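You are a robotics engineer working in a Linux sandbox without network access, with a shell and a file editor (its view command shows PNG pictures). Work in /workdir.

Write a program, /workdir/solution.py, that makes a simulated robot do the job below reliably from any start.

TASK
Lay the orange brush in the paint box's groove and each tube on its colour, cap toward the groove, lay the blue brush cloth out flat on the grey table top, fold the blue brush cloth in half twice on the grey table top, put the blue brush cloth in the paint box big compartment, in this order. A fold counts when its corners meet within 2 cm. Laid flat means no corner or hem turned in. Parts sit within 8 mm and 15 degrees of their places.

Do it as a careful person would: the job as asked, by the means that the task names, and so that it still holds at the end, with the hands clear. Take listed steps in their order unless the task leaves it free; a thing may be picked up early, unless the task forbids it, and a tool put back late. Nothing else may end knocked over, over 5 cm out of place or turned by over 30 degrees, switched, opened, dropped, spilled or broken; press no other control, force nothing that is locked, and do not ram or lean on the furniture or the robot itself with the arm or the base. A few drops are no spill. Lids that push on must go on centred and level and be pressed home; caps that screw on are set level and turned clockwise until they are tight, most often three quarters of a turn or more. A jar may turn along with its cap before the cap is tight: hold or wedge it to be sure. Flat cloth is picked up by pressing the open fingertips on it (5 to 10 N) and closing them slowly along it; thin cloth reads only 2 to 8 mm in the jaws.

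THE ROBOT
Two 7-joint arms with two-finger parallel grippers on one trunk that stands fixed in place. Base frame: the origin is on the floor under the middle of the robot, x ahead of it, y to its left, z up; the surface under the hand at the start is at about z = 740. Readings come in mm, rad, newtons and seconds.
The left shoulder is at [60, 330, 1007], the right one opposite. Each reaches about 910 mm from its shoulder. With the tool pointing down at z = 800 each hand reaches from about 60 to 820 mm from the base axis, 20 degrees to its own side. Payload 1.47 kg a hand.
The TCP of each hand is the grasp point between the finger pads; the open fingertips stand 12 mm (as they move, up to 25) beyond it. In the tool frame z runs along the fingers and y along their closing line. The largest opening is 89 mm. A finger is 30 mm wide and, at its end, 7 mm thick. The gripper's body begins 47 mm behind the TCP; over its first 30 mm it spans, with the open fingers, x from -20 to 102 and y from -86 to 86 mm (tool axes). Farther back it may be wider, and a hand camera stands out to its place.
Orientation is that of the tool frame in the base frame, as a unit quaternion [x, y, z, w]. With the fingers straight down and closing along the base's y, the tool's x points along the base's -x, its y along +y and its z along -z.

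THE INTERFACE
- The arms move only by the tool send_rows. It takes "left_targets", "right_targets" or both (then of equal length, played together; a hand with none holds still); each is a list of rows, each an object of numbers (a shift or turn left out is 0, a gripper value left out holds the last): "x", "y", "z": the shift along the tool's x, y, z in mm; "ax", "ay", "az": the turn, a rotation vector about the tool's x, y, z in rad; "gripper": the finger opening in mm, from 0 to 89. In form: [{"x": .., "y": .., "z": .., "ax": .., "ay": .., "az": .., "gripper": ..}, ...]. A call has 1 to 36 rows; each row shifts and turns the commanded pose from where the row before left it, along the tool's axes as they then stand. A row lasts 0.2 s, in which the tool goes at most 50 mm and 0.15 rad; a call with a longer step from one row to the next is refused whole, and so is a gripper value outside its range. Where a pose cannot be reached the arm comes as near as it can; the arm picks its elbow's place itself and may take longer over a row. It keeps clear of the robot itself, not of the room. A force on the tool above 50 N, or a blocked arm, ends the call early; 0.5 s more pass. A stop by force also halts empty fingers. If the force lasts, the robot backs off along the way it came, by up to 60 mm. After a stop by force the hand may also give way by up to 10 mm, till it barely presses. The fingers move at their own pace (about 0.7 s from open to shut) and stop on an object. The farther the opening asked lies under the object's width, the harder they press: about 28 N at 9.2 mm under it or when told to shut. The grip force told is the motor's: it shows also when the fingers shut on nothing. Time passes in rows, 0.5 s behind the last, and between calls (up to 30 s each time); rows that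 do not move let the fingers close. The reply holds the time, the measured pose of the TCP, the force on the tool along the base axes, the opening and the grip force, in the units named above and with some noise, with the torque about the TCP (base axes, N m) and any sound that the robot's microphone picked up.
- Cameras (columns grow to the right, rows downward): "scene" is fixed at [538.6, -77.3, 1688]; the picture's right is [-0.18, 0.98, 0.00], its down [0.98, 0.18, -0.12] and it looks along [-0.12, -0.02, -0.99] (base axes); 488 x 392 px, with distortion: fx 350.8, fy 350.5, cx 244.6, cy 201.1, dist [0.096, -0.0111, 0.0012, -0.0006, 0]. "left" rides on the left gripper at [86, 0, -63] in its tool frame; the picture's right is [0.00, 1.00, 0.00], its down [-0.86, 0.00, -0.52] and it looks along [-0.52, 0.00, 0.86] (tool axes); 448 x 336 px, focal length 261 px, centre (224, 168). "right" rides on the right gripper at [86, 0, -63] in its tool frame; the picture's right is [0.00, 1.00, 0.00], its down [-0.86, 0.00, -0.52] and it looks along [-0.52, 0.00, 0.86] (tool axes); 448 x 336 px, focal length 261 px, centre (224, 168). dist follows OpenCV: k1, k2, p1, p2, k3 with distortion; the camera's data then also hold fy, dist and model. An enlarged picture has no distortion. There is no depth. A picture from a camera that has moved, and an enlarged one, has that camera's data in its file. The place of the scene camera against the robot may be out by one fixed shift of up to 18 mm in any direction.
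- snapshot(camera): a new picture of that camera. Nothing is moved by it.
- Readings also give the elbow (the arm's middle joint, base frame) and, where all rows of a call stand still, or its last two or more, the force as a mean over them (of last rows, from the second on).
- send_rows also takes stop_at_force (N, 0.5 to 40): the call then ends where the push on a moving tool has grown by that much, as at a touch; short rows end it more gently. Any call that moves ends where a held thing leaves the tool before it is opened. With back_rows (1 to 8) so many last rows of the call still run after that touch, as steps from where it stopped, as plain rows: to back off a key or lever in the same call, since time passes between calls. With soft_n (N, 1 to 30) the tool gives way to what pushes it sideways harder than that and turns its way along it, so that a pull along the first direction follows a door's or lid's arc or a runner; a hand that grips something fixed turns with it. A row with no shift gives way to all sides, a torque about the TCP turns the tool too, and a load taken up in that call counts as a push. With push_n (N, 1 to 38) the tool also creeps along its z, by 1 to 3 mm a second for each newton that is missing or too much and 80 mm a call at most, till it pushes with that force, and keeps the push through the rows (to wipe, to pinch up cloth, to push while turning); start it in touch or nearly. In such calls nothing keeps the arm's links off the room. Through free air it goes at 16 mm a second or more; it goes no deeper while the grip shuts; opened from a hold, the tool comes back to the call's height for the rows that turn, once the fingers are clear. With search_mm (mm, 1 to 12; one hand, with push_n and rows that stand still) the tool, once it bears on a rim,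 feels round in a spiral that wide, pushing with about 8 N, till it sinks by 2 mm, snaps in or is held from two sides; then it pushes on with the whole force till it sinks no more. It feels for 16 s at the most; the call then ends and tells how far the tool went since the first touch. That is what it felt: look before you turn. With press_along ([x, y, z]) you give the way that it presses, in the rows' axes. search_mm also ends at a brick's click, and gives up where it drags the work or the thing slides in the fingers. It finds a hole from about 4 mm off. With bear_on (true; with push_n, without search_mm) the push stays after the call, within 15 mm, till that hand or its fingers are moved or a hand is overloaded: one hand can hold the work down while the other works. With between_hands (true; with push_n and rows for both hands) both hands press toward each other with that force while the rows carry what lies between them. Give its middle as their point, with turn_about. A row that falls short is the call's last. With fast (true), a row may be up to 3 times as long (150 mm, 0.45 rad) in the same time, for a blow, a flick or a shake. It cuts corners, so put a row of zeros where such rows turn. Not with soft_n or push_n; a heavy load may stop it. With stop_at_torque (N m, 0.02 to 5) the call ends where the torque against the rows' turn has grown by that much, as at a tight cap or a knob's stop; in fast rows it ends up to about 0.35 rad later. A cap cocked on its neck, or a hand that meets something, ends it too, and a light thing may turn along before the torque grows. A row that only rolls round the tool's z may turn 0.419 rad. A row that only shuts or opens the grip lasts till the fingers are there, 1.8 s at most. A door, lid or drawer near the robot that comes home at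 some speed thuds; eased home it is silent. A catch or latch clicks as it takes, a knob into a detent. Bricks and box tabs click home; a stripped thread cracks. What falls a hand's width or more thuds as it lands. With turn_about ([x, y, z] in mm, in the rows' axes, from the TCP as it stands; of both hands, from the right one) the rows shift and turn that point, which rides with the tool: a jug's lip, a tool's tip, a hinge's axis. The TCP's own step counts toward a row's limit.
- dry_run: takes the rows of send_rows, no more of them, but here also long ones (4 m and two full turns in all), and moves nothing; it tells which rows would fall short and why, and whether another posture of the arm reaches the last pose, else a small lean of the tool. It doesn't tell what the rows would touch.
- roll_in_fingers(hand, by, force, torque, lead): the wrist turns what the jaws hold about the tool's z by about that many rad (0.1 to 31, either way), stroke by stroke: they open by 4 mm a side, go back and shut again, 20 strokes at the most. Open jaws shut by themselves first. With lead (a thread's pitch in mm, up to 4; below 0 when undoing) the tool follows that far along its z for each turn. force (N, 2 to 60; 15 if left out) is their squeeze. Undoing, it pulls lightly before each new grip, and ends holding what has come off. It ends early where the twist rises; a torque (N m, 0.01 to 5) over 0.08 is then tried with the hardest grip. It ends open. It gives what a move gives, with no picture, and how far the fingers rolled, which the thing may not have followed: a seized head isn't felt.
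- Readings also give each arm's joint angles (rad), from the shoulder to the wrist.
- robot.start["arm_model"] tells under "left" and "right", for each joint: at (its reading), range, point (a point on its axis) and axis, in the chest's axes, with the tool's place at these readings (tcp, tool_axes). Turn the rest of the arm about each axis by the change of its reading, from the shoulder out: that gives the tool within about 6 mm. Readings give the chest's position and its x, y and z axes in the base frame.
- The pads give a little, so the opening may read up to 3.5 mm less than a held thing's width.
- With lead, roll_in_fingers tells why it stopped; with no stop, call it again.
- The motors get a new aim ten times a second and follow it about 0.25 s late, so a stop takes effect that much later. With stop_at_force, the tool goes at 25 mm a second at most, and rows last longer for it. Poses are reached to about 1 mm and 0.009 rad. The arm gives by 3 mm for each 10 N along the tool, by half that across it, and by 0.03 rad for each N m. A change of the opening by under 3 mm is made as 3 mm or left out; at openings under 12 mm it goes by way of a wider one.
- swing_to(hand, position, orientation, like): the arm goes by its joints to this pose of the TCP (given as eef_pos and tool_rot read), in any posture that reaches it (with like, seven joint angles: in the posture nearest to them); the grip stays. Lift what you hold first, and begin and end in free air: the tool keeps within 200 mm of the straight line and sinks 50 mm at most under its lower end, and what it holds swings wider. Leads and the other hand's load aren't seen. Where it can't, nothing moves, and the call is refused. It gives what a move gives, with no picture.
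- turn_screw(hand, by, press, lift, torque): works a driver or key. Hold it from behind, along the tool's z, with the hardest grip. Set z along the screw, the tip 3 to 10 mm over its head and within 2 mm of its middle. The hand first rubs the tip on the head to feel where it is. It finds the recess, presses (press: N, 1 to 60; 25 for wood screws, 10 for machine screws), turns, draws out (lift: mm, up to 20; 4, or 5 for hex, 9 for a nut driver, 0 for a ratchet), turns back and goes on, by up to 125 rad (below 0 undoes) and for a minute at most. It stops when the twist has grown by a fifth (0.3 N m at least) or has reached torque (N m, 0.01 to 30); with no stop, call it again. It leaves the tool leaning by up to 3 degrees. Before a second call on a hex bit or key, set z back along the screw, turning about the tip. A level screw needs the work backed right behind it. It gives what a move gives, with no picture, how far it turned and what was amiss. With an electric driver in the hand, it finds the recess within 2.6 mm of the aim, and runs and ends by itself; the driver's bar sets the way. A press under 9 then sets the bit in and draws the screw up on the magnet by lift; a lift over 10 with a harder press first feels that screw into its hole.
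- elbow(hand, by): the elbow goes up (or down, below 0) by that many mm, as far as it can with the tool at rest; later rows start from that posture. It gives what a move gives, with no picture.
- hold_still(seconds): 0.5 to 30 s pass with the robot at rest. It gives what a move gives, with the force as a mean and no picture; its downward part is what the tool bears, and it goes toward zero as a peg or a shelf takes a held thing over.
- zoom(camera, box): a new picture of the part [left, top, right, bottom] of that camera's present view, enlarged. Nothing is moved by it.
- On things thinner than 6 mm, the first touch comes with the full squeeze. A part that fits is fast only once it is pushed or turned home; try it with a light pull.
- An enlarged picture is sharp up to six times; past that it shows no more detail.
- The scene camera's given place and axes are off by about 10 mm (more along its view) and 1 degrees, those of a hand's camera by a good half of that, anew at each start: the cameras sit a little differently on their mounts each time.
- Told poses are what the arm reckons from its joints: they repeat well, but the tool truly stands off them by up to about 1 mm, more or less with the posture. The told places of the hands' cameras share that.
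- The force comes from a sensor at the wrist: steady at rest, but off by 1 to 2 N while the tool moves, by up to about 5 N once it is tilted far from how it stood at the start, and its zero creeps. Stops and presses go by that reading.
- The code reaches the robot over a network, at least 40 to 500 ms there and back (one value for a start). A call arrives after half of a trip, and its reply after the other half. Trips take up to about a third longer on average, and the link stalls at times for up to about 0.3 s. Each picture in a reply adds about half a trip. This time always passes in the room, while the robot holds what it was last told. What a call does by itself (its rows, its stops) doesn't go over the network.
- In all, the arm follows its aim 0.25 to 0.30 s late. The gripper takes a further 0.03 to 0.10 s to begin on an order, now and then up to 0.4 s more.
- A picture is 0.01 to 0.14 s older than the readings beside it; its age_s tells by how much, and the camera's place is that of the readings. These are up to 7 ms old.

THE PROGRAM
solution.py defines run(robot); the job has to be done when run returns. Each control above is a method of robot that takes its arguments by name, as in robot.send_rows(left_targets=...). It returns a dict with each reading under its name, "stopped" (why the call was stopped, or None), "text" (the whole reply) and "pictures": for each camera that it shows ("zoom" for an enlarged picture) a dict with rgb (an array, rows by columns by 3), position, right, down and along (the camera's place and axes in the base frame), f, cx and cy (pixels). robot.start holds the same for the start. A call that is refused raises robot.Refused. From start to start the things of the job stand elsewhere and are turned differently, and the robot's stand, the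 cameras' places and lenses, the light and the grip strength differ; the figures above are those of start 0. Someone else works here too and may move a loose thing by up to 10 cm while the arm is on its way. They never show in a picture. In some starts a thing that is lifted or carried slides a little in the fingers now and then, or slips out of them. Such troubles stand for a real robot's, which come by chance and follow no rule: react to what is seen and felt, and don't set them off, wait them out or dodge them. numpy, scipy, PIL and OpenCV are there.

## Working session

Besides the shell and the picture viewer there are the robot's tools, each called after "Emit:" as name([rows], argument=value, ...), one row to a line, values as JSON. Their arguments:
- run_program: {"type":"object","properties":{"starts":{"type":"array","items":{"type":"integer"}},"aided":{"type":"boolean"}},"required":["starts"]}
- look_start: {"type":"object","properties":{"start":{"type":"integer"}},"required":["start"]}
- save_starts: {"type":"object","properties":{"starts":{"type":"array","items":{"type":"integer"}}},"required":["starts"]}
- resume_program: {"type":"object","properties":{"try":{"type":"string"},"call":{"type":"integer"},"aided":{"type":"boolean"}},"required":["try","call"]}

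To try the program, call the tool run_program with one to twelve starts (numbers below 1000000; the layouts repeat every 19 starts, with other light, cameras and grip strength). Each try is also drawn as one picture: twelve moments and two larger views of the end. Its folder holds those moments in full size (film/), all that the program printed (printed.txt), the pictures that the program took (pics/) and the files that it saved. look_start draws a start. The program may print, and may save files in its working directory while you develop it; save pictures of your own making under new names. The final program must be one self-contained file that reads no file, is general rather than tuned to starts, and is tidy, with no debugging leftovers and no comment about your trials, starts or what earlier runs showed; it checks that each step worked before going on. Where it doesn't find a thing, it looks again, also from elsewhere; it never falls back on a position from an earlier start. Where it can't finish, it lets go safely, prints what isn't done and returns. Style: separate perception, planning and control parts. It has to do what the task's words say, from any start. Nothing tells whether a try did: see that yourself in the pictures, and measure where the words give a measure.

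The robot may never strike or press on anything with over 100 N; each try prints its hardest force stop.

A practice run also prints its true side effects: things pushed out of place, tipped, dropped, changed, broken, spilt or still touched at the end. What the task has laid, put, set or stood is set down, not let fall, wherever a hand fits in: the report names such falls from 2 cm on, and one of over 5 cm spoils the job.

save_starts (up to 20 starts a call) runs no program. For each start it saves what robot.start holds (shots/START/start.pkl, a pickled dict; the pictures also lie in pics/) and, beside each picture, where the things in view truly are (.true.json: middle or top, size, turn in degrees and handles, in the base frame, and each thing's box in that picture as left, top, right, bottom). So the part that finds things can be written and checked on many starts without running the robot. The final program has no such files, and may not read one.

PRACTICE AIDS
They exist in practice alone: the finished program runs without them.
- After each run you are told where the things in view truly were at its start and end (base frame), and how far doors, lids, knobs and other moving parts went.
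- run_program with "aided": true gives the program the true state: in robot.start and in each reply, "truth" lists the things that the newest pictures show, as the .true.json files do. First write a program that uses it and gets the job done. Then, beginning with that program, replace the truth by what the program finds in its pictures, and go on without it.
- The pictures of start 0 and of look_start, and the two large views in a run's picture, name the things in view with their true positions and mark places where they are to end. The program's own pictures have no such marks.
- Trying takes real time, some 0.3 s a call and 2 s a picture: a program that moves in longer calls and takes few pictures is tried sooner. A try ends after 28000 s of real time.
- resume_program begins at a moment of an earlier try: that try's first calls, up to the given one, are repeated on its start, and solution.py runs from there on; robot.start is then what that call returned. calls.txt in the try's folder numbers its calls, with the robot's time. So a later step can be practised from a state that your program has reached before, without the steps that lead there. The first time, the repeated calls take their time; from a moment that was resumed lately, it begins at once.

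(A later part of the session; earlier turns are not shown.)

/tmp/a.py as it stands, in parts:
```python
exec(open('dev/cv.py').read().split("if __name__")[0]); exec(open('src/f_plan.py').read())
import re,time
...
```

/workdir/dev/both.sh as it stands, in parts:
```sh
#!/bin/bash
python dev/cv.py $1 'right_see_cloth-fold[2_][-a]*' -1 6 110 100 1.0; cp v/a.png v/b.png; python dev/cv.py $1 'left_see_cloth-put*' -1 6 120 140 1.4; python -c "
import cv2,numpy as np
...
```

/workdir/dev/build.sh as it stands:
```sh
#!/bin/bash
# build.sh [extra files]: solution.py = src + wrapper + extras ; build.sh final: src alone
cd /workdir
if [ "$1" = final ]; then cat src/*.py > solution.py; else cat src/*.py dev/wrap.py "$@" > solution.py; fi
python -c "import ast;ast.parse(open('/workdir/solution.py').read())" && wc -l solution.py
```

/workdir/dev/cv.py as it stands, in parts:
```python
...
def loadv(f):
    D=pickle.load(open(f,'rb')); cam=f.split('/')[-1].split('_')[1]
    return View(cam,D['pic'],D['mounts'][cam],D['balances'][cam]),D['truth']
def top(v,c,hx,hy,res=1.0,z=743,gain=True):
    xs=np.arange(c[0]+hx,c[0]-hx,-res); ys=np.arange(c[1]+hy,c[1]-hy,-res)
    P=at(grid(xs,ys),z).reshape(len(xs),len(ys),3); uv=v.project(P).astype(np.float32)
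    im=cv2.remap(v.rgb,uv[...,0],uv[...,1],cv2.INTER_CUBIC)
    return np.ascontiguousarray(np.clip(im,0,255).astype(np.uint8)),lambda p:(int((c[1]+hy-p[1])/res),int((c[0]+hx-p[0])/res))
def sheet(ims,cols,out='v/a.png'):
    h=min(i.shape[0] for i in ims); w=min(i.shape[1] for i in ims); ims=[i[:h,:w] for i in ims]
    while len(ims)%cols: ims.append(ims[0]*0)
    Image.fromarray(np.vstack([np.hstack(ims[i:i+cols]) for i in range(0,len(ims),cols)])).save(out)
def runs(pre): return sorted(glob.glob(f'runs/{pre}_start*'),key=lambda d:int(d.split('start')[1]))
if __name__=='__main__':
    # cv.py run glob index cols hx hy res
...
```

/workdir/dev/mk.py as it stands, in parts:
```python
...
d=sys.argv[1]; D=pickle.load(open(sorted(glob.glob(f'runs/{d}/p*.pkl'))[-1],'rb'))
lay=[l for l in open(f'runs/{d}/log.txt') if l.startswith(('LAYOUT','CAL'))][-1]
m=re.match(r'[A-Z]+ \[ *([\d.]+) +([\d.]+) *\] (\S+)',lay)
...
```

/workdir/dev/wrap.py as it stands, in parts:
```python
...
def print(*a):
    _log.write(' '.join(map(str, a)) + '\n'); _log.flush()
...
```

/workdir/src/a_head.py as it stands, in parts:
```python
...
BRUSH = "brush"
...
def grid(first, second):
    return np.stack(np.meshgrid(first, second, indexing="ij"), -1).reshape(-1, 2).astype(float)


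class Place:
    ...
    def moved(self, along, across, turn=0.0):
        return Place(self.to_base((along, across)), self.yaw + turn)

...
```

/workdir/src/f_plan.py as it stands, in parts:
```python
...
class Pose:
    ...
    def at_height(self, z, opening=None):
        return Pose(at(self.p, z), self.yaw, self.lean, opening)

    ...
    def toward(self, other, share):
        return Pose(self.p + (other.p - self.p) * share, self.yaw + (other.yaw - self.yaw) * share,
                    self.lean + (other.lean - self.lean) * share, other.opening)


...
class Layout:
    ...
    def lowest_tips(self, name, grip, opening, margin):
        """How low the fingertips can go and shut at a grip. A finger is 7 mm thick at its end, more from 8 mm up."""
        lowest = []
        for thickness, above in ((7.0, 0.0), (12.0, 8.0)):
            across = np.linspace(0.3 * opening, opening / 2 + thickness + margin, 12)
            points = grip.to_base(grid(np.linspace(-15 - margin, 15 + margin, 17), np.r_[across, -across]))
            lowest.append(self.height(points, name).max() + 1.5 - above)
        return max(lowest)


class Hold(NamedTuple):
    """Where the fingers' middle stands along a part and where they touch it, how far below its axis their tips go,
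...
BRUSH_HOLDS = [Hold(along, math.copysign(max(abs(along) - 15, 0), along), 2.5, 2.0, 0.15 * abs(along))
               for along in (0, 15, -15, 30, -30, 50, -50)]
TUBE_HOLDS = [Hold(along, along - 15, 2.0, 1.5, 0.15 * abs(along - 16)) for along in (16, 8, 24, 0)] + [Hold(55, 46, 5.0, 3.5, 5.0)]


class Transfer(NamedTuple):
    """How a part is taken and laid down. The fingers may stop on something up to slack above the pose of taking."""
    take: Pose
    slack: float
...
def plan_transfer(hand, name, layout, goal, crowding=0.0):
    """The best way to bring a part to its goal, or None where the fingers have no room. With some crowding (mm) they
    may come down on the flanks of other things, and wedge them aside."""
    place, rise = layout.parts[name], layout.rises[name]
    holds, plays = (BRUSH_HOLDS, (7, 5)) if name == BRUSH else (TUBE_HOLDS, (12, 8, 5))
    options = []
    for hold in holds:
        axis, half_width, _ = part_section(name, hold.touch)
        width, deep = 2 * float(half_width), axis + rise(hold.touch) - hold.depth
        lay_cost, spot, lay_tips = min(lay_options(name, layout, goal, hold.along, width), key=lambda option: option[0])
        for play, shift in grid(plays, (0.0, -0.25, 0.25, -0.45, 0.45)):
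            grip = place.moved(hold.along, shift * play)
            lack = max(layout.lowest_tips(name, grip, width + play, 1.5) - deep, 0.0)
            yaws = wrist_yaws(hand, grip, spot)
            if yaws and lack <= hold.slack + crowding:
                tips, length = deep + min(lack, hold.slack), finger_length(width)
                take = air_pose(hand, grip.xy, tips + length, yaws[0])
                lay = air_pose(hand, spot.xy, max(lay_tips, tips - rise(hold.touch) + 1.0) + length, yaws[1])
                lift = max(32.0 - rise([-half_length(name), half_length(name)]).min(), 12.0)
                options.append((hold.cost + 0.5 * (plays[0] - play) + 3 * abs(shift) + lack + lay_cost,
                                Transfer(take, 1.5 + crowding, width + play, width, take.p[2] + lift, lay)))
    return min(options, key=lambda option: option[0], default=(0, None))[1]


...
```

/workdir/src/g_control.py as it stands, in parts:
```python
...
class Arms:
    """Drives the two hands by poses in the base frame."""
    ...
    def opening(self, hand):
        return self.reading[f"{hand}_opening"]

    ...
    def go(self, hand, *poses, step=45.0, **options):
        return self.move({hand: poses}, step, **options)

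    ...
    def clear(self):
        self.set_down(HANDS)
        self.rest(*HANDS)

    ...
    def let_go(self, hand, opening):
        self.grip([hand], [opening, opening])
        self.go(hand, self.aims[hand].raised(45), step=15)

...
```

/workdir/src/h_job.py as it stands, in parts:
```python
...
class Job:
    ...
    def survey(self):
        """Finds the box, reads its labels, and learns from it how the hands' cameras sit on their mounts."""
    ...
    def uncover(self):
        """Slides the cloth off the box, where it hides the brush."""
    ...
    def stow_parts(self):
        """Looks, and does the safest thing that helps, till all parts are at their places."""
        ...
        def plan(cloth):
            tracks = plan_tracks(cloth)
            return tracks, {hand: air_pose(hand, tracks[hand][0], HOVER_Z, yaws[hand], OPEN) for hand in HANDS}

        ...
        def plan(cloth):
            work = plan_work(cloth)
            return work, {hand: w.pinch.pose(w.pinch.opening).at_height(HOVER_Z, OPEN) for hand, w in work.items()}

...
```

```bash
cd /workdir && python - <<'EOF'
s=open('src/f_plan.py').read()
s=s.replace('''    holds, plays = (BRUSH_HOLDS, (7, 5)) if name == BRUSH else (TUBE_HOLDS, (12, 8, 5))
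    options = []
    for hold in holds:
''','''    holds, fits = (BRUSH_HOLDS, BRUSH_FITS) if name == BRUSH else (TUBE_HOLDS, TUBE_FITS)
    options = []
    for hold in holds:
''')
s=s.replace('''        for play, shift in grid(plays, (0.0, -0.25, 0.25, -0.45, 0.45)):
            grip = place.moved(hold.along, shift * play)
''','''        for play, shift in fits:
            grip = place.moved(hold.along, shift)
''')
s=s.replace("hold.cost + 0.5 * (plays[0] - play) + 3 * abs(shift) + lack + lay_cost","hold.cost - 0.5 * play + 0.4 * abs(shift) + lack + lay_cost")
s=s.replace('''[Hold(55, 46, 5.0, 3.5, 5.0)]
''','''[Hold(55, 46, 5.0, 3.5, 5.0)]

# How much wider than the part the fingers open, and how far off its axis they stand. The brush rolls out of a finger's way.
BRUSH_FITS = grid((7, 5), np.arange(-6, 6.1, 1.0))
TUBE_FITS = [(play, share * play) for play, share in grid((12, 8, 5), (0.0, -0.25, 0.25, -0.45, 0.45))]
''')
s=s.replace("((7.0, 0.0), (12.0, 8.0))","((7.0, 0.0), (13.0, 8.0))").replace("A finger is 7 mm thick at its end, more from 8 mm up.","A finger is 7 mm thick at its end, and 13 from 8 mm up.")
open('src/f_plan.py','w').write(s)
EOF
python /tmp/a.py | cut -c1-200
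cat > dev/x11.py <<'EOF'
import random
_lay = Arms.lay
DROPS = [0]
def lay(self, hand, plan):
    R = RNG[0]
    if DROPS[0] < 5 and R.random() < 0.45:
        DROPS[0] += 1; sh = R.uniform(0.1, 0.95); print('NOTE drop at', round(sh, 2))
        self.go(hand, self.aims[hand].toward(plan.lay.at_height(plan.carry_z), sh), step=30)
        self.let_go(hand, max(self.opening(hand), plan.width) + 4.5)
    else: _lay(self, hand, plan)
Arms.lay = lay
RNG = []
for _n in ('transfer', 'nudge'):
    def _w(f, n):
        def g(self, name, layout, attempt, **k):
            r = f(self, name, layout, attempt, **k)
            if r: print('NOTE did', n, name, attempt, k)
            return r
        return g
    setattr(Job, _n, _w(getattr(Job, _n), _n))
def experiment(robot):
    RNG.append(random.Random(int(robot.start['left_eef_pos'][0] * 10)))
    job = Job(robot); job.survey(); job.uncover()
    try: job.stow_parts()
    finally: job.arms.clear()
EOF
dev/build.sh dev/x11.py
```

```text
0 blue r0,0 a16 tips752 o41 lay756 | yellow r0,0 a16 tips752 o41 lay756 | brush r0,0 a-0 tips750 o20 lay756 | black r0,0 a16 tips752 o41 lay760 0.3
1 blue r0,0 a16 tips752 o41 lay756 | yellow r0,0 a16 tips752 o41 lay756 | brush r0,0 a-0 tips750 o20 lay756 | black r0,0 a16 tips752 o41 lay760 0.3
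2 blue r0,0 a16 tips752 o41 lay756 | yellow r0,0 a16 tips752 o41 lay756 | black r0,0 a16 tips752 o41 lay760 0.2
3 blue r0,0 a16 tips752 o41 lay756 | yellow r0,0 a16 tips752 o41 lay756 | black r0,0 a16 tips752 o41 lay760 0.2
4 blue r0,0 a16 tips752 o41 lay756 | yellow r0,0 a16 tips752 o41 lay756 0.1
5 blue r7,7 CROWD a0 tips759 o43 lay757 | yellow r0,0 none 0.2
6 blue r4,-1 CROWD a55 tips758 o23 lay759 | yellow r0,0 CROWD a55 tips758 o30 lay759 0.2
7 blue r3,-2 none | yellow r0,0 CROWD a55 tips758 o30 lay759 0.2
8 blue r0,0 CROWD a55 tips758 o30 lay759 | yellow r0,0 CROWD a55 tips758 o30 lay759 0.2
9 blue r0,0 CROWD a55 tips758 o30 lay759 | yellow r0,0 a55 tips758 o26 lay759 0.2
10 blue r0,0 a55 tips757 o23 lay759 | yellow r0,0 a55 tips757 o30 lay758 0.1
11 blue r0,0 a55 tips756 o30 lay759 | yellow r0,0 a16 tips752 o41 lay760 0.1
12 blue r0,0 a55 tips756 o30 lay759 | yellow r0,0 a55 tips755 o30 lay757 0.1
13 blue r5,2 a16 tips757 o41 lay756 | yellow r0,0 a0 tips750 o43 lay757 0.1
14 blue r5,2 a16 tips757 o41 lay756 | yellow r0,0 a0 tips750 o43 lay757 0.1
15 blue r5,2 a16 tips757 o41 lay756 0.1
16 blue r5,2 a24 tips759 o33 lay756 0.1
0 blue r0,0 a16 tips752 o41 lay756 | yellow r0,0 a16 tips752 o41 lay756 | brush r0,0 a0 tips750 o20 lay756 | black r0,0 a16 tips752 o41 lay760 0.3
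1 blue r0,0 a16 tips752 o41 lay756 | yellow r0,0 a16 tips752 o41 lay756 | black r0,0 a16 tips752 o41 lay760 0.2
2 blue r0,0 a16 tips752 o41 lay756 | yellow r0,0 a16 tips752 o41 lay756 | black r0,0 a16 tips752 o41 lay760 0.2
3 blue r0,0 a16 tips752 o41 lay757 | yellow r0,0 a16 tips752 o41 lay756 0.1
4 blue r14,5 a16 tips766 o41 lay756 | yellow r0,0 none 0.2
5 blue r14,5 a16 tips766 o41 lay756 | yellow r0,0 none 0.2
6 blue r5,10 a24 tips759 o40 lay756 | yellow r0,0 a16 tips752 o41 lay756 0.1
7 blue r5,10 a24 tips759 o40 lay756 | yellow r0,0 a16 tips752 o41 lay756 0.1
1649 solution.py
```

Emit:
run_program(starts=[200,201,202,203,204,205,206,207], aided=true)

```text
start 200: the program ran to its end; ended at 350 s after 164 calls; force stops 0; side effects: none; picture: runs/041_start200/film.png
truly, at the start (base frame, mm): white small tube middle [548.0, 246.0, 754.0], turned -90.0 degrees; yellow small tube middle [444.0, 114.0, 754.0], turned 90.0 degrees; red small tube middle [548.0, 115.0, 754.0], turned 90.0 degrees; green small tube middle [444.0, 246.0, 754.0], turned -90.0 degrees; blue small tube middle [496.0, 114.0, 754.0], turned 90.0 degrees; black small tube middle [496.0, 246.0, 754.0], turned -90.0 degrees; orange brush middle [589.0, 181.0, 752.0], turned -90.0 degrees; blue brush cloth middle [764.0, 137.0, 744.0], its own corners [[617.0, 311.0, 760.0], [573.0, 25.0, 748.0], [930.0, -21.0, 741.0], [922.0, 274.0, 741.0]], 94% lying open; grey table top top [573.0, -270.0, 740.0], turned 90.0 degrees; paint box big compartment top [512.0, 180.0, 746.0], turned -90.0 degrees; canvas key middle [337.0, 419.0, 759.0], turned -180.0 degrees; canvas key middle [389.0, 419.0, 759.0], turned -180.0 degrees; canvas key middle [441.0, 419.0,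 759.0], turned -180.0 degrees; paint box middle [438.0, 180.0, 753.0], turned -90.0 degrees; canvas key middle [493.0, 419.0, 759.0], turned -180.0 degrees; key rest middle [415.0, 455.0, 748.0], turned -90.0 degrees
truly, at the end (base frame, mm): white small tube middle [327.0, 289.0, 754.0], turned -2.0 degrees; yellow small tube middle [330.0, 247.0, 754.0], turned 3.0 degrees; red small tube middle [324.0, 204.0, 754.0], turned 0.0 degrees; green small tube middle [327.0, 161.0, 754.0], turned 0.0 degrees; blue small tube middle [323.0, 116.0, 754.0], turned 1.0 degrees; black small tube middle [326.0, 77.0, 754.0], turned 3.0 degrees; orange brush middle [402.0, 181.0, 752.0], turned -92.0 degrees; blue brush cloth middle [809.0, 100.0, 747.0], its own corners [[643.0, 238.0, 741.0], [666.0, -59.0, 741.0], [939.0, -27.0, 741.0], [914.0, 270.0, 741.0]], 78% lying open; grey table top top [573.0, -270.0, 740.0], turned 90.0 degrees; paint box big compartment top [512.0, 181.0, 746.0], turned -90.0 degrees; canvas key middle [337.0, 499.0, 759.0], turned -180.0 degrees; canvas key middle [389.0, 499.0, 759.0], turned -180.0 degrees; folded t-shirt middle [385.0, -693.0, 771.0], turned -89.0 degrees; canvas key middle [441.0, 499.0, 759.0], turned -180.0 degrees; canvas key middle [337.0, 419.0, 759.0], turned -180.0 degrees; canvas key middle [389.0, 419.0, 759.0], turned -180.0 degrees

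start 201: the program ran to its end; ended at 589 s after 267 calls; force stops 0; side effects: none; picture: runs/041_start201/film.png
truly, at the start (base frame, mm): white small tube middle [548.0, 246.0, 754.0], turned -90.0 degrees; yellow small tube middle [444.0, 114.0, 754.0], turned 90.0 degrees; red small tube middle [548.0, 115.0, 754.0], turned 90.0 degrees; green small tube middle [444.0, 246.0, 754.0], turned -90.0 degrees; blue small tube middle [496.0, 114.0, 754.0], turned 90.0 degrees; black small tube middle [496.0, 246.0, 754.0], turned -90.0 degrees; orange brush middle [589.0, 181.0, 752.0], turned -90.0 degrees; blue brush cloth middle [758.0, 189.0, 745.0], its own corners [[555.0, 305.0, 762.0], [613.0, 12.0, 763.0], [921.0, 68.0, 741.0], [907.0, 366.0, 741.0]], 96% lying open; grey table top top [573.0, -270.0, 740.0], turned 90.0 degrees; paint box big compartment top [512.0, 180.0, 746.0], turned -90.0 degrees; paint box middle [438.0, 180.0, 753.0], turned -90.0 degrees; canvas key middle [389.0, 419.0, 759.0], turned -180.0 degrees; canvas key middle [337.0, 419.0, 759.0], turned -180.0 degrees; canvas key middle [441.0, 419.0, 759.0], turned -180.0 degrees; canvas key middle [493.0, 419.0, 759.0], turned -180.0 degrees; key rest middle [415.0, 455.0, 748.0], turned -90.0 degrees
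truly, at the end (base frame, mm): white small tube middle [474.0, 298.0, 761.0], turned -8.0 degrees; yellow small tube middle [326.0, 245.0, 754.0], turned 0.0 degrees; red small tube middle [324.0, 203.0, 754.0], turned 0.0 degrees; green small tube middle [444.0, 246.0, 754.0], turned -90.0 degrees; blue small tube middle [323.0, 119.0, 754.0], turned 3.0 degrees; black small tube middle [325.0, 74.0, 754.0], turned 3.0 degrees; orange brush middle [393.0, 178.0, 752.0], turned -90.0 degrees; blue brush cloth middle [828.0, 72.0, 730.0], its own corners [[670.0, 231.0, 741.0], [647.0, -66.0, 741.0], [935.0, -77.0, 669.0], [929.0, 214.0, 652.0]], 79% lying open; grey table top top [573.0, -270.0, 740.0], turned 90.0 degrees; paint box big compartment top [512.0, 180.0, 746.0], turned -90.0 degrees; canvas key middle [337.0, 499.0, 759.0], turned -180.0 degrees; canvas key middle [389.0, 499.0, 759.0], turned -180.0 degrees; canvas key middle [441.0, 499.0, 759.0], turned -180.0 degrees; folded t-shirt middle [385.0, -693.0, 771.0], turned -89.0 degrees; canvas key middle [337.0, 419.0, 759.0], turned -180.0 degrees; canvas key middle [389.0, 419.0, 759.0], turned -180.0 degrees

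start 202: the program ran to its end; ended at 373 s after 155 calls; force stops 0; side effects: none; picture: runs/041_start202/film.png
truly, at the start (base frame, mm): white small tube middle [548.0, 246.0, 754.0], turned -90.0 degrees; yellow small tube middle [444.0, 114.0, 754.0], turned 90.0 degrees; red small tube middle [548.0, 114.0, 754.0], turned 90.0 degrees; green small tube middle [444.0, 246.0, 754.0], turned -90.0 degrees; blue small tube middle [496.0, 114.0, 754.0], turned 90.0 degrees; black small tube middle [496.0, 246.0, 754.0], turned -90.0 degrees; blue brush cloth middle [730.0, 127.0, 746.0], its own corners [[560.0, 292.0, 754.0], [538.0, 3.0, 741.0], [897.0, -32.0, 741.0], [912.0, 270.0, 741.0]], 100% lying open; grey table top top [573.0, -270.0, 740.0], turned 90.0 degrees; paint box big compartment top [512.0, 180.0, 746.0], turned -90.0 degrees; paint box middle [438.0, 180.0, 753.0], turned -90.0 degrees; canvas key middle [389.0, 419.0, 759.0], turned -180.0 degrees; canvas key middle [441.0, 419.0, 759.0], turned -180.0 degrees; canvas key middle [337.0, 419.0, 759.0], turned -180.0 degrees; canvas key middle [493.0, 419.0, 759.0], turned -180.0 degrees; key rest middle [415.0, 455.0, 748.0], turned -90.0 degrees; canvas key middle [389.0, 499.0, 759.0], turned 180.0 degrees
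truly, at the end (base frame, mm): white small tube middle [327.0, 287.0, 754.0], turned -3.0 degrees; yellow small tube middle [324.0, 246.0, 754.0], turned 1.0 degrees; red small tube middle [323.0, 203.0, 754.0], turned -1.0 degrees; green small tube middle [324.0, 160.0, 754.0], turned 0.0 degrees; blue small tube middle [324.0, 118.0, 754.0], turned 3.0 degrees; black small tube middle [325.0, 76.0, 754.0], turned 2.0 degrees; orange brush middle [398.0, 181.0, 752.0], turned -90.0 degrees; blue brush cloth middle [806.0, 79.0, 744.0], its own corners [[657.0, 225.0, 741.0], [671.0, -78.0, 741.0], [949.0, -41.0, 724.0], [894.0, 253.0, 741.0]], 77% lying open; grey table top top [573.0, -270.0, 740.0], turned 90.0 degrees; paint box big compartment top [512.0, 180.0, 746.0], turned -90.0 degrees; canvas key middle [337.0, 499.0, 759.0], turned 180.0 degrees; canvas key middle [389.0, 499.0, 759.0], turned 180.0 degrees; folded t-shirt middle [385.0, -693.0, 771.0], turned -89.0 degrees; canvas key middle [441.0, 499.0, 759.0], turned 180.0 degrees; canvas key middle [337.0, 419.0, 759.0], turned -180.0 degrees; canvas key middle [389.0, 419.0, 759.0], turned -180.0 degrees

start 203: the program ran to its end; ended at 490 s after 253 calls; force stops 0; side effects: none; picture: runs/041_start203/film.png
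truly, at the start (base frame, mm): white small tube middle [548.0, 246.0, 754.0], turned -90.0 degrees; yellow small tube middle [444.0, 114.0, 754.0], turned 90.0 degrees; red small tube middle [548.0, 115.0, 754.0], turned 90.0 degrees; green small tube middle [444.0, 246.0, 754.0], turned -90.0 degrees; blue small tube middle [496.0, 114.0, 754.0], turned 90.0 degrees; black small tube middle [496.0, 246.0, 754.0], turned -90.0 degrees; blue brush cloth middle [715.0, 199.0, 747.0], its own corners [[534.0, 343.0, 739.0], [535.0, 58.0, 749.0], [889.0, 47.0, 741.0], [891.0, 349.0, 741.0]], 100% lying open; grey table top top [573.0, -270.0, 740.0], turned 90.0 degrees; paint box big compartment top [512.0, 180.0, 746.0], turned -90.0 degrees; canvas key middle [389.0, 419.0, 759.0], turned -180.0 degrees; canvas key middle [441.0, 419.0, 759.0], turned -180.0 degrees; canvas key middle [337.0, 419.0, 759.0], turned -180.0 degrees; canvas key middle [493.0, 419.0, 759.0], turned -180.0 degrees; key rest middle [415.0, 455.0, 748.0], turned -90.0 degrees; canvas key middle [389.0, 499.0, 759.0], turned -180.0 degrees; canvas key middle [441.0, 499.0, 759.0], turned -180.0 degrees
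truly, at the end (base frame, mm): white small tube middle [312.0, 286.0, 754.0], turned -2.0 degrees; yellow small tube middle [313.0, 245.0, 754.0], turned 2.0 degrees; red small tube middle [313.0, 202.0, 754.0], turned 2.0 degrees; green small tube middle [312.0, 158.0, 754.0], turned 2.0 degrees; blue small tube middle [316.0, 115.0, 754.0], turned 2.0 degrees; black small tube middle [318.0, 73.0, 754.0], turned 4.0 degrees; orange brush middle [387.0, 177.0, 752.0], turned -89.0 degrees; blue brush cloth middle [833.0, 94.0, 728.0], its own corners [[666.0, 254.0, 741.0], [660.0, -48.0, 741.0], [930.0, -54.0, 651.0], [930.0, 243.0, 652.0]], 79% lying open; grey table top top [573.0, -270.0, 740.0], turned 90.0 degrees; paint box big compartment top [502.0, 184.0, 746.0], turned -89.0 degrees; canvas key middle [337.0, 499.0, 759.0], turned -180.0 degrees; canvas key middle [389.0, 499.0, 759.0], turned -180.0 degrees; canvas key middle [441.0, 499.0, 759.0], turned -180.0 degrees; folded t-shirt middle [385.0, -693.0, 771.0], turned -89.0 degrees; canvas key middle [337.0, 419.0, 759.0], turned -180.0 degrees; canvas key middle [389.0, 419.0, 759.0], turned -180.0 degrees

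start 204: the program ran to its end; ended at 276 s after 148 calls; force stops 0; side effects: none; picture: runs/041_start204/film.png
truly, at the start (base frame, mm): white small tube middle [548.0, 246.0, 754.0], turned -90.0 degrees; yellow small tube middle [444.0, 114.0, 754.0], turned 90.0 degrees; red small tube middle [548.0, 114.0, 754.0], turned 90.0 degrees; green small tube middle [444.0, 246.0, 754.0], turned -90.0 degrees; blue small tube middle [496.0, 114.0, 754.0], turned 90.0 degrees; black small tube middle [496.0, 246.0, 754.0], turned -90.0 degrees; blue brush cloth middle [734.0, 163.0, 746.0], its own corners [[571.0, 338.0, 769.0], [539.0, 44.0, 770.0], [892.0, -7.0, 741.0], [925.0, 294.0, 741.0]], 100% lying open; grey table top top [572.0, -270.0, 740.0], turned 90.0 degrees; paint box big compartment top [512.0, 180.0, 746.0], turned -90.0 degrees; paint box middle [438.0, 180.0, 753.0], turned -90.0 degrees; canvas key middle [441.0, 419.0, 759.0], turned -180.0 degrees; canvas key middle [389.0, 419.0, 759.0], turned -180.0 degrees; canvas key middle [493.0, 419.0, 759.0], turned -180.0 degrees; key rest middle [415.0, 455.0, 748.0], turned -90.0 degrees; canvas key middle [441.0, 499.0, 759.0], turned 180.0 degrees; canvas key middle [389.0, 499.0, 759.0], turned 180.0 degrees
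truly, at the end (base frame, mm): white small tube middle [326.0, 284.0, 754.0], turned -4.0 degrees; yellow small tube middle [325.0, 241.0, 754.0], turned -4.0 degrees; red small tube middle [323.0, 201.0, 754.0], turned -2.0 degrees; green small tube middle [323.0, 158.0, 754.0], turned 1.0 degrees; blue small tube middle [325.0, 117.0, 754.0], turned -1.0 degrees; black small tube middle [325.0, 74.0, 754.0], turned 5.0 degrees; orange brush middle [399.0, 178.0, 752.0], turned -89.0 degrees; blue brush cloth middle [812.0, 97.0, 744.0], its own corners [[668.0, 249.0, 741.0], [671.0, -52.0, 741.0], [949.0, -13.0, 720.0], [893.0, 268.0, 741.0]], 74% lying open; grey table top top [572.0, -270.0, 740.0], turned 90.0 degrees; paint box big compartment top [512.0, 180.0, 746.0], turned -90.0 degrees; canvas key middle [337.0, 499.0, 759.0], turned 180.0 degrees; canvas key middle [389.0, 499.0, 759.0], turned 180.0 degrees; folded t-shirt middle [385.0, -693.0, 771.0], turned -89.0 degrees; canvas key middle [441.0, 499.0, 759.0], turned 180.0 degrees; canvas key middle [337.0, 419.0, 759.0], turned -180.0 degrees; canvas key middle [389.0, 419.0, 759.0], turned -180.0 degrees

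start 205: the program ran to its end; ended at 292 s after 147 calls; force stops 0; side effects: none; picture: runs/041_start205/film.png
truly, at the start (base frame, mm): white small tube middle [548.0, 246.0, 754.0], turned -90.0 degrees; yellow small tube middle [444.0, 114.0, 754.0], turned 90.0 degrees; red small tube middle [548.0, 115.0, 754.0], turned 90.0 degrees; green small tube middle [444.0, 246.0, 754.0], turned -90.0 degrees; blue small tube middle [496.0, 114.0, 754.0], turned 90.0 degrees; black small tube middle [496.0, 246.0, 754.0], turned -90.0 degrees; orange brush middle [589.0, 181.0, 752.0], turned -90.0 degrees; blue brush cloth middle [751.0, 108.0, 744.0], its own corners [[571.0, 260.0, 750.0], [567.0, -32.0, 741.0], [931.0, -39.0, 741.0], [923.0, 264.0, 741.0]], 100% lying open; grey table top top [573.0, -270.0, 740.0], turned 90.0 degrees; paint box big compartment top [512.0, 180.0, 746.0], turned -90.0 degrees; canvas key middle [441.0, 419.0, 759.0], turned -180.0 degrees; canvas key middle [389.0, 419.0, 759.0], turned -180.0 degrees; canvas key middle [493.0, 419.0, 759.0], turned -180.0 degrees; canvas key middle [337.0, 419.0, 759.0], turned -180.0 degrees; paint box middle [438.0, 180.0, 753.0], turned -90.0 degrees; key rest middle [415.0, 455.0, 748.0], turned -90.0 degrees
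truly, at the end (base frame, mm): white small tube middle [324.0, 285.0, 754.0], turned -2.0 degrees; yellow small tube middle [327.0, 241.0, 754.0], turned -4.0 degrees; red small tube middle [325.0, 198.0, 754.0], turned -5.0 degrees; green small tube middle [323.0, 157.0, 754.0], turned 0.0 degrees; blue small tube middle [324.0, 116.0, 754.0], turned 3.0 degrees; black small tube middle [325.0, 72.0, 754.0], turned 5.0 degrees; orange brush middle [397.0, 179.0, 752.0], turned -90.0 degrees; blue brush cloth middle [834.0, 52.0, 728.0], its own corners [[661.0, 205.0, 741.0], [665.0, -98.0, 741.0], [934.0, -92.0, 648.0], [934.0, 206.0, 655.0]], 80% lying open; grey table top top [573.0, -270.0, 740.0], turned 90.0 degrees; paint box big compartment top [512.0, 180.0, 746.0], turned -90.0 degrees; canvas key middle [337.0, 499.0, 759.0], turned -180.0 degrees; canvas key middle [389.0, 499.0, 759.0], turned -180.0 degrees; folded t-shirt middle [385.0, -693.0, 771.0], turned -89.0 degrees; canvas key middle [441.0, 499.0, 759.0], turned -180.0 degrees; canvas key middle [337.0, 419.0, 759.0], turned -180.0 degrees; canvas key middle [389.0, 419.0, 759.0], turned -180.0 degrees

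start 206: the program ran to its end; ended at 256 s after 125 calls; force stops 0; side effects: none; picture: runs/041_start206/film.png
truly, at the start (base frame, mm): white small tube middle [548.0, 296.0, 754.0], turned -90.0 degrees; yellow small tube middle [444.0, 164.0, 754.0], turned 90.0 degrees; red small tube middle [548.0, 164.0, 754.0], turned 90.0 degrees; green small tube middle [444.0, 296.0, 754.0], turned -90.0 degrees; blue small tube middle [496.0, 164.0, 754.0], turned 90.0 degrees; black small tube middle [496.0, 296.0, 754.0], turned -90.0 degrees; orange brush middle [589.0, 230.0, 752.0], turned -90.0 degrees; blue brush cloth middle [749.0, 227.0, 745.0], its own corners [[552.0, 357.0, 766.0], [586.0, 65.0, 754.0], [941.0, 98.0, 741.0], [905.0, 398.0, 741.0]], 100% lying open; grey table top top [572.0, -220.0, 740.0], turned 90.0 degrees; paint box big compartment top [512.0, 230.0, 746.0], turned -90.0 degrees; canvas key middle [493.0, 469.0, 759.0], turned -180.0 degrees; canvas key middle [441.0, 469.0, 759.0], turned -180.0 degrees; canvas key middle [493.0, 549.0, 759.0], turned 180.0 degrees; key rest middle [415.0, 505.0, 748.0], turned -90.0 degrees; canvas key middle [441.0, 549.0, 759.0], turned 180.0 degrees; paint box middle [438.0, 230.0, 753.0], turned -90.0 degrees
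truly, at the end (base frame, mm): white small tube middle [323.0, 333.0, 754.0], turned -6.0 degrees; yellow small tube middle [325.0, 291.0, 754.0], turned -4.0 degrees; red small tube middle [325.0, 247.0, 754.0], turned -4.0 degrees; green small tube middle [323.0, 208.0, 754.0], turned 0.0 degrees; blue small tube middle [324.0, 168.0, 754.0], turned 4.0 degrees; black small tube middle [324.0, 125.0, 754.0], turned 4.0 degrees; orange brush middle [398.0, 229.0, 752.0], turned -90.0 degrees; blue brush cloth middle [835.0, 86.0, 728.0], its own corners [[666.0, 237.0, 741.0], [668.0, -66.0, 741.0], [933.0, -50.0, 648.0], [934.0, 241.0, 655.0]], 79% lying open; grey table top top [572.0, -220.0, 740.0], turned 90.0 degrees; paint box big compartment top [512.0, 230.0, 746.0], turned -90.0 degrees; canvas key middle [337.0, 549.0, 759.0], turned 180.0 degrees; canvas key middle [389.0, 549.0, 759.0], turned 180.0 degrees; folded t-shirt middle [385.0, -643.0, 771.0], turned -89.0 degrees; canvas key middle [337.0, 469.0, 759.0], turned -180.0 degrees; canvas key middle [389.0, 469.0, 759.0], turned -180.0 degrees; canvas key middle [441.0, 549.0, 759.0], turned 180.0 degrees

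start 207: the program ran to its end; ended at 382 s after 183 calls; force stops 0; side effects: none; picture: runs/041_start207/film.png
truly, at the start (base frame, mm): white small tube middle [548.0, 246.0, 754.0], turned -90.0 degrees; yellow small tube middle [444.0, 114.0, 754.0], turned 90.0 degrees; red small tube middle [548.0, 114.0, 754.0], turned 90.0 degrees; green small tube middle [444.0, 246.0, 754.0], turned -90.0 degrees; blue small tube middle [496.0, 114.0, 754.0], turned 90.0 degrees; black small tube middle [496.0, 246.0, 754.0], turned -90.0 degrees; blue brush cloth middle [733.0, 133.0, 746.0], its own corners [[574.0, 307.0, 747.0], [538.0, 23.0, 742.0], [893.0, -35.0, 741.0], [923.0, 266.0, 741.0]], 100% lying open; grey table top top [572.0, -270.0, 740.0], turned 90.0 degrees; paint box big compartment top [512.0, 180.0, 746.0], turned -90.0 degrees; canvas key middle [389.0, 419.0, 759.0], turned -180.0 degrees; canvas key middle [441.0, 419.0, 759.0], turned -180.0 degrees; canvas key middle [337.0, 419.0, 759.0], turned -180.0 degrees; canvas key middle [493.0, 419.0, 759.0], turned -180.0 degrees; key rest middle [415.0, 455.0, 748.0], turned -90.0 degrees; paint box middle [438.0, 180.0, 753.0], turned -90.0 degrees; canvas key middle [389.0, 499.0, 759.0], turned 180.0 degrees
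truly, at the end (base frame, mm): white small tube middle [325.0, 288.0, 754.0], turned -3.0 degrees; yellow small tube middle [326.0, 245.0, 754.0], turned 0.0 degrees; red small tube middle [326.0, 202.0, 754.0], turned 1.0 degrees; green small tube middle [324.0, 160.0, 754.0], turned 1.0 degrees; blue small tube middle [328.0, 112.0, 754.0], turned -4.0 degrees; black small tube middle [325.0, 68.0, 754.0], turned -6.0 degrees; orange brush middle [399.0, 180.0, 752.0], turned -91.0 degrees; blue brush cloth middle [807.0, 88.0, 745.0], its own corners [[651.0, 234.0, 741.0], [671.0, -62.0, 741.0], [949.0, -41.0, 738.0], [900.0, 258.0, 741.0]], 76% lying open; grey table top top [572.0, -270.0, 740.0], turned 90.0 degrees; paint box big compartment top [512.0, 180.0, 746.0], turned -90.0 degrees; canvas key middle [337.0, 499.0, 759.0], turned 180.0 degrees; canvas key middle [389.0, 499.0, 759.0], turned 180.0 degrees; canvas key middle [441.0, 499.0, 759.0], turned 180.0 degrees; folded t-shirt middle [385.0, -693.0, 771.0], turned -89.0 degrees; canvas key middle [337.0, 419.0, 759.0], turned -180.0 degrees; canvas key middle [389.0, 419.0, 759.0], turned -180.0 degrees
```

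```bash
cd /workdir && for d in runs/041_start*; do echo "== $d"; grep -E 'NOTE (did|drop|unconf)|STOP|Unfinished:|Error' $d/log.txt | sed -E "s/NOTE did transfer //; s/NOTE //; s/ \{\}//; s/\{'crowding': 8.0\}/CROWD/; s/ *STOP.*force.*/F/; s/ *STOP.*left the tool.*/SLIP/; s/drop at /d/" | tr '\n' ';'; echo; done
cat > dev/pv.py <<'EOF'
# pv.py run_dir first count : top views of the box
exec(open('dev/cv.py').read().split("if __name__")[0])
import re
d=sys.argv[1]; t=open(f'runs/{d}/log.txt').read(); ims=[]
L=t.split('\n'); last=None; items=[]
for i,l in enumerate(L):
    m=re.match(r'\[(\d+)\] PIC left see_box',l)
    if m: last=int(m[1])
    if l.startswith('LAYOUT'):
        m=re.match(r'LAYOUT \[\s*([\d.]+)\s+([\d.]+)',l); nx=next((x for x in L[i+1:] if x.startswith(('NOTE did','LAYOUT'))),'')
        items.append((last,(float(m[1]),float(m[2])),nx[9:].replace('transfer ','').replace("'crowding': 8.0",'C') if nx.startswith('NOTE') else '',re.findall(r'(\w+):\[(-?\d+),(-?\d+)\],(-?\d+)',l)))
for k in eval(sys.argv[2]):
    n,c,tag,P=items[k]
    v,T=loadv(glob.glob(f'runs/{d}/p{n:03d}*')[0]); im,px=top(v,c,190,150,1.15,z=756); cv2.putText(im,f'{k} {tag}',(3,12),0,0.45,(255,0,255))
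    for nm,x,y,a in P: cv2.circle(im,px((float(x),float(y))),2,(0,255,255),-1)
    ims.append(im)
sheet(ims,min(6,len(ims))); print(len(items))
EOF
python dev/pv.py 041_start201 '[1,2,3,4,6,8,10,12,14,16,18,-1]'
```

```text
== runs/041_start200
d0.29;brush 0;white 0;d0.89;yellow 0;blue 0;F;brush 1;black 0;d0.77;red 0;unconfirmed red;d0.7;red 1;red 2;green 0;did nudge yellow 1;
== runs/041_start201
d0.83;brush 0;d0.16;white 0;d0.48;black 0;d0.44;white 1;white 2;black 1;blue 0;d0.66;yellow 0;yellow 1;red 0;unconfirmed white;white 3;unconfirmed white;white 4;unconfirmed white;white 5;unconfirmed white;white 6;unconfirmed white;white 7;unconfirmed white;white 8;unconfirmed white;white 9;<run_path>.Unfinished: not at its place: brush, white, green;
== runs/041_start202
d0.22;brush 0;white 0;black 0;d0.22;brush 1;d0.57;blue 0;blue 1;yellow 0;brush 2;red 0;green 0;
== runs/041_start203
d0.28;brush 0;d0.55;white 0;F;brush 1;F;brush 2;d0.44;black 0;black 1;blue 0;yellow 0;d0.49;red 0;red 1;d0.63;green 0;unconfirmed green;green 1;F;brush 3;did nudge white 1;black 2;did nudge white 2;F;white 3;F;brush 4;yellow 1;
== runs/041_start204
brush 0;white 0;black 0;d0.88;blue 0;F;blue 1;yellow 0;red 0;d0.86;green 0;F;green 1;
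== runs/041_start205
brush 0;d0.17;white 0;black 0;white 1;blue 0;d0.46;yellow 0;yellow 1;red 0;green 0;
== runs/041_start206
brush 0;white 0;black 0;blue 0;yellow 0;red 0;green 0;
== runs/041_start207
brush 0;white 0;d0.42;black 0;black 1;d0.19;blue 0;d0.49;blue 1;d0.89;blue 2;F;yellow 0;d0.34;red 0;red 1;green 0;did nudge black 2;did nudge blue 3;Traceback (most recent call last):
  File "/workdir/dev/pv.py", line 13, in <module>
    n,c,tag,P=items[k]
              ~~~~~^^^
IndexError: list index out of range
```

View /workdir/v/a.png

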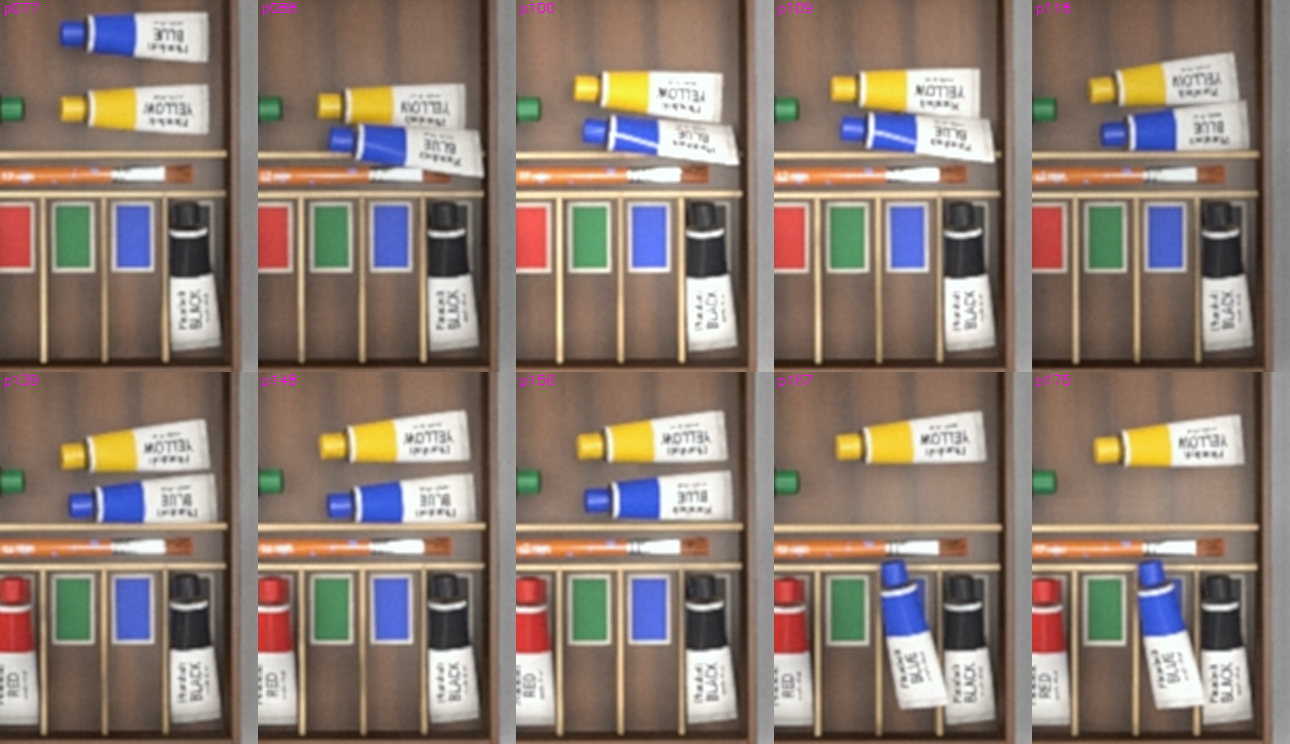

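```bash
cd /workdir && python dev/pv.py 041_start201 '[1,2,3,4,5,-1]'; cp v/a.png v/b.png; python dev/pv.py 041_start203 '[2,3,-8,-7,-6,-5,-4,-3,-2,-1,-1,-1]'; python -c "
import cv2,numpy as np
cv2.imwrite('v/a.png',np.vstack([cv2.imread('v/b.png'),cv2.imread('v/a.png')]))"; grep LAYOUT runs/041_start201/log.txt | tail -1;  grep -E 'LAYOUT|NOTE did|slide' runs/041_start203/log.txt | tail -28 | cut -c1-130
```

```text
18
20
LAYOUT [437.7 181.2] 0.1 red:[324,204],2 e[0,1] blue:[323,119],3 e[0,0] green:[444,247],-90 e[0,1] yellow:[325,246],0 e[-1,1] white:[476,301],-10 e[2,3] black:[325,74],3 e[0,0]
NOTE did transfer green 0 {}
LAYOUT [437.5 180.9] -0.0 blue:[322,117],1 e[-2,1] green:[372,183],-51 e[0,-2] yellow:[322,247],1 e[-2,1] white:[329,289],-6 e[-69
NOTE did transfer green 1 {}
LAYOUT [436.6 180.7] -0.1 red:[322,203],0 e[-1,1] blue:[323,117],1 e[-1,1] green:[320,160],0 e[-1,1] yellow:[322,247],2 e[-2,1] wh
NOTE did transfer brush 3 {}
LAYOUT [436.8 180.5] -0.0 red:[323,203],0 e[0,1] blue:[323,116],-0 e[-1,0] green:[320,159],-0 e[-1,0] yellow:[323,247],1 e[-1,1] w
[190] t=372.9 move/slide/nudge l [412.6, 290.0, 825.3] F=[0.4, 0.3, 0.1] o=0.0 j=[ 0.4 -0.1 -0.3]
[191] t=374.2 move/slide/nudge l [416.8, 289.9, 799.9] F=[3.1, 0.7, 9.0] o=0.0 j=[ 0.4 -0.  -0.3]
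[192] t=375.7 grip/slide/nudge l [414.5, 290.2, 800.8] F=[1.3, 0.2, 5.0] o=0.0 j=[ 0.4 -0.1 -0.3]
[193] t=381.4 move/slide/nudge l [337.3, 291.0, 782.5] F=[0.0, 0.1, 0.1] o=0.0 j=[ 0.4 -0.2 -0.3]
[194] t=382.7 move/slide/nudge l [337.5, 290.7, 865.0] F=[0.2, -0.2, 0.1] o=0.0 j=[ 0.4 -0.5 -0.3]
NOTE did nudge white 1 {}
LAYOUT [426.8 182. ] 1.2 red:[312,202],3 e[-1,1] blue:[315,115],2 e[-1,1] green:[311,159],3 e[-1,1] yellow:[307,244],1 e[-1,0] whi
NOTE did transfer black 2 {}
LAYOUT [427.3 181.9] 1.1 red:[313,203],3 e[0,2] blue:[315,115],2 e[-1,1] green:[312,158],1 e[0,0] yellow:[307,244],1 e[-1,0] white
[210] t=414.7 move/slide/nudge l [418.3, 292.4, 824.6] F=[0.7, -0.1, 0.2] o=0.0 j=[ 0.3 -0.1 -0.2]
[211] t=415.9 move/slide/nudge l [422.8, 292.3, 798.3] F=[4.5, 0.4, 5.0] o=0.0 j=[ 0.3 -0.  -0.2]
[212] t=417.4 grip/slide/nudge l [422.0, 292.3, 799.0] F=[4.2, 0.4, 4.9] o=0.0 j=[ 0.3 -0.  -0.2]
[213] t=424.5 move/slide/nudge l [324.9, 291.1, 785.9] F=[0.1, 0.3, 0.6] o=0.0 j=[ 0.3 -0.3 -0.2]
[214] t=425.9 move/slide/nudge l [325.5, 290.4, 865.0] F=[0.1, 0.0, -0.3] o=0.0 j=[ 0.3 -0.6 -0.1]
NOTE did nudge white 2 {}
LAYOUT [426.8 182.1] 1.3 red:[312,202],3 e[-1,1] blue:[315,115],2 e[-1,1] green:[311,158],1 e[-1,0] yellow:[307,243],0 e[-1,0] whi
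NOTE did transfer white 3 {}
LAYOUT [426.9 182.5] 1.2 red:[312,203],3 e[-1,1] blue:[315,116],2 e[-1,1] green:[311,159],2 e[-1,1] yellow:[307,242],-1 e[-1,0] wh
NOTE did transfer brush 4 {}
LAYOUT [426.7 182.1] 1.2 red:[312,203],3 e[-1,1] blue:[315,115],2 e[-1,0] green:[311,158],2 e[-1,0] yellow:[307,243],1 e[-1,1] whi
NOTE did transfer yellow 1 {}
LAYOUT [426.9 182.3] 1.2 red:[312,202],2 e[-1,0] blue:[315,115],2 e[-1,0] green:[311,159],2 e[-1,1] yellow:[312,245],1 e[-1,0] whi
```

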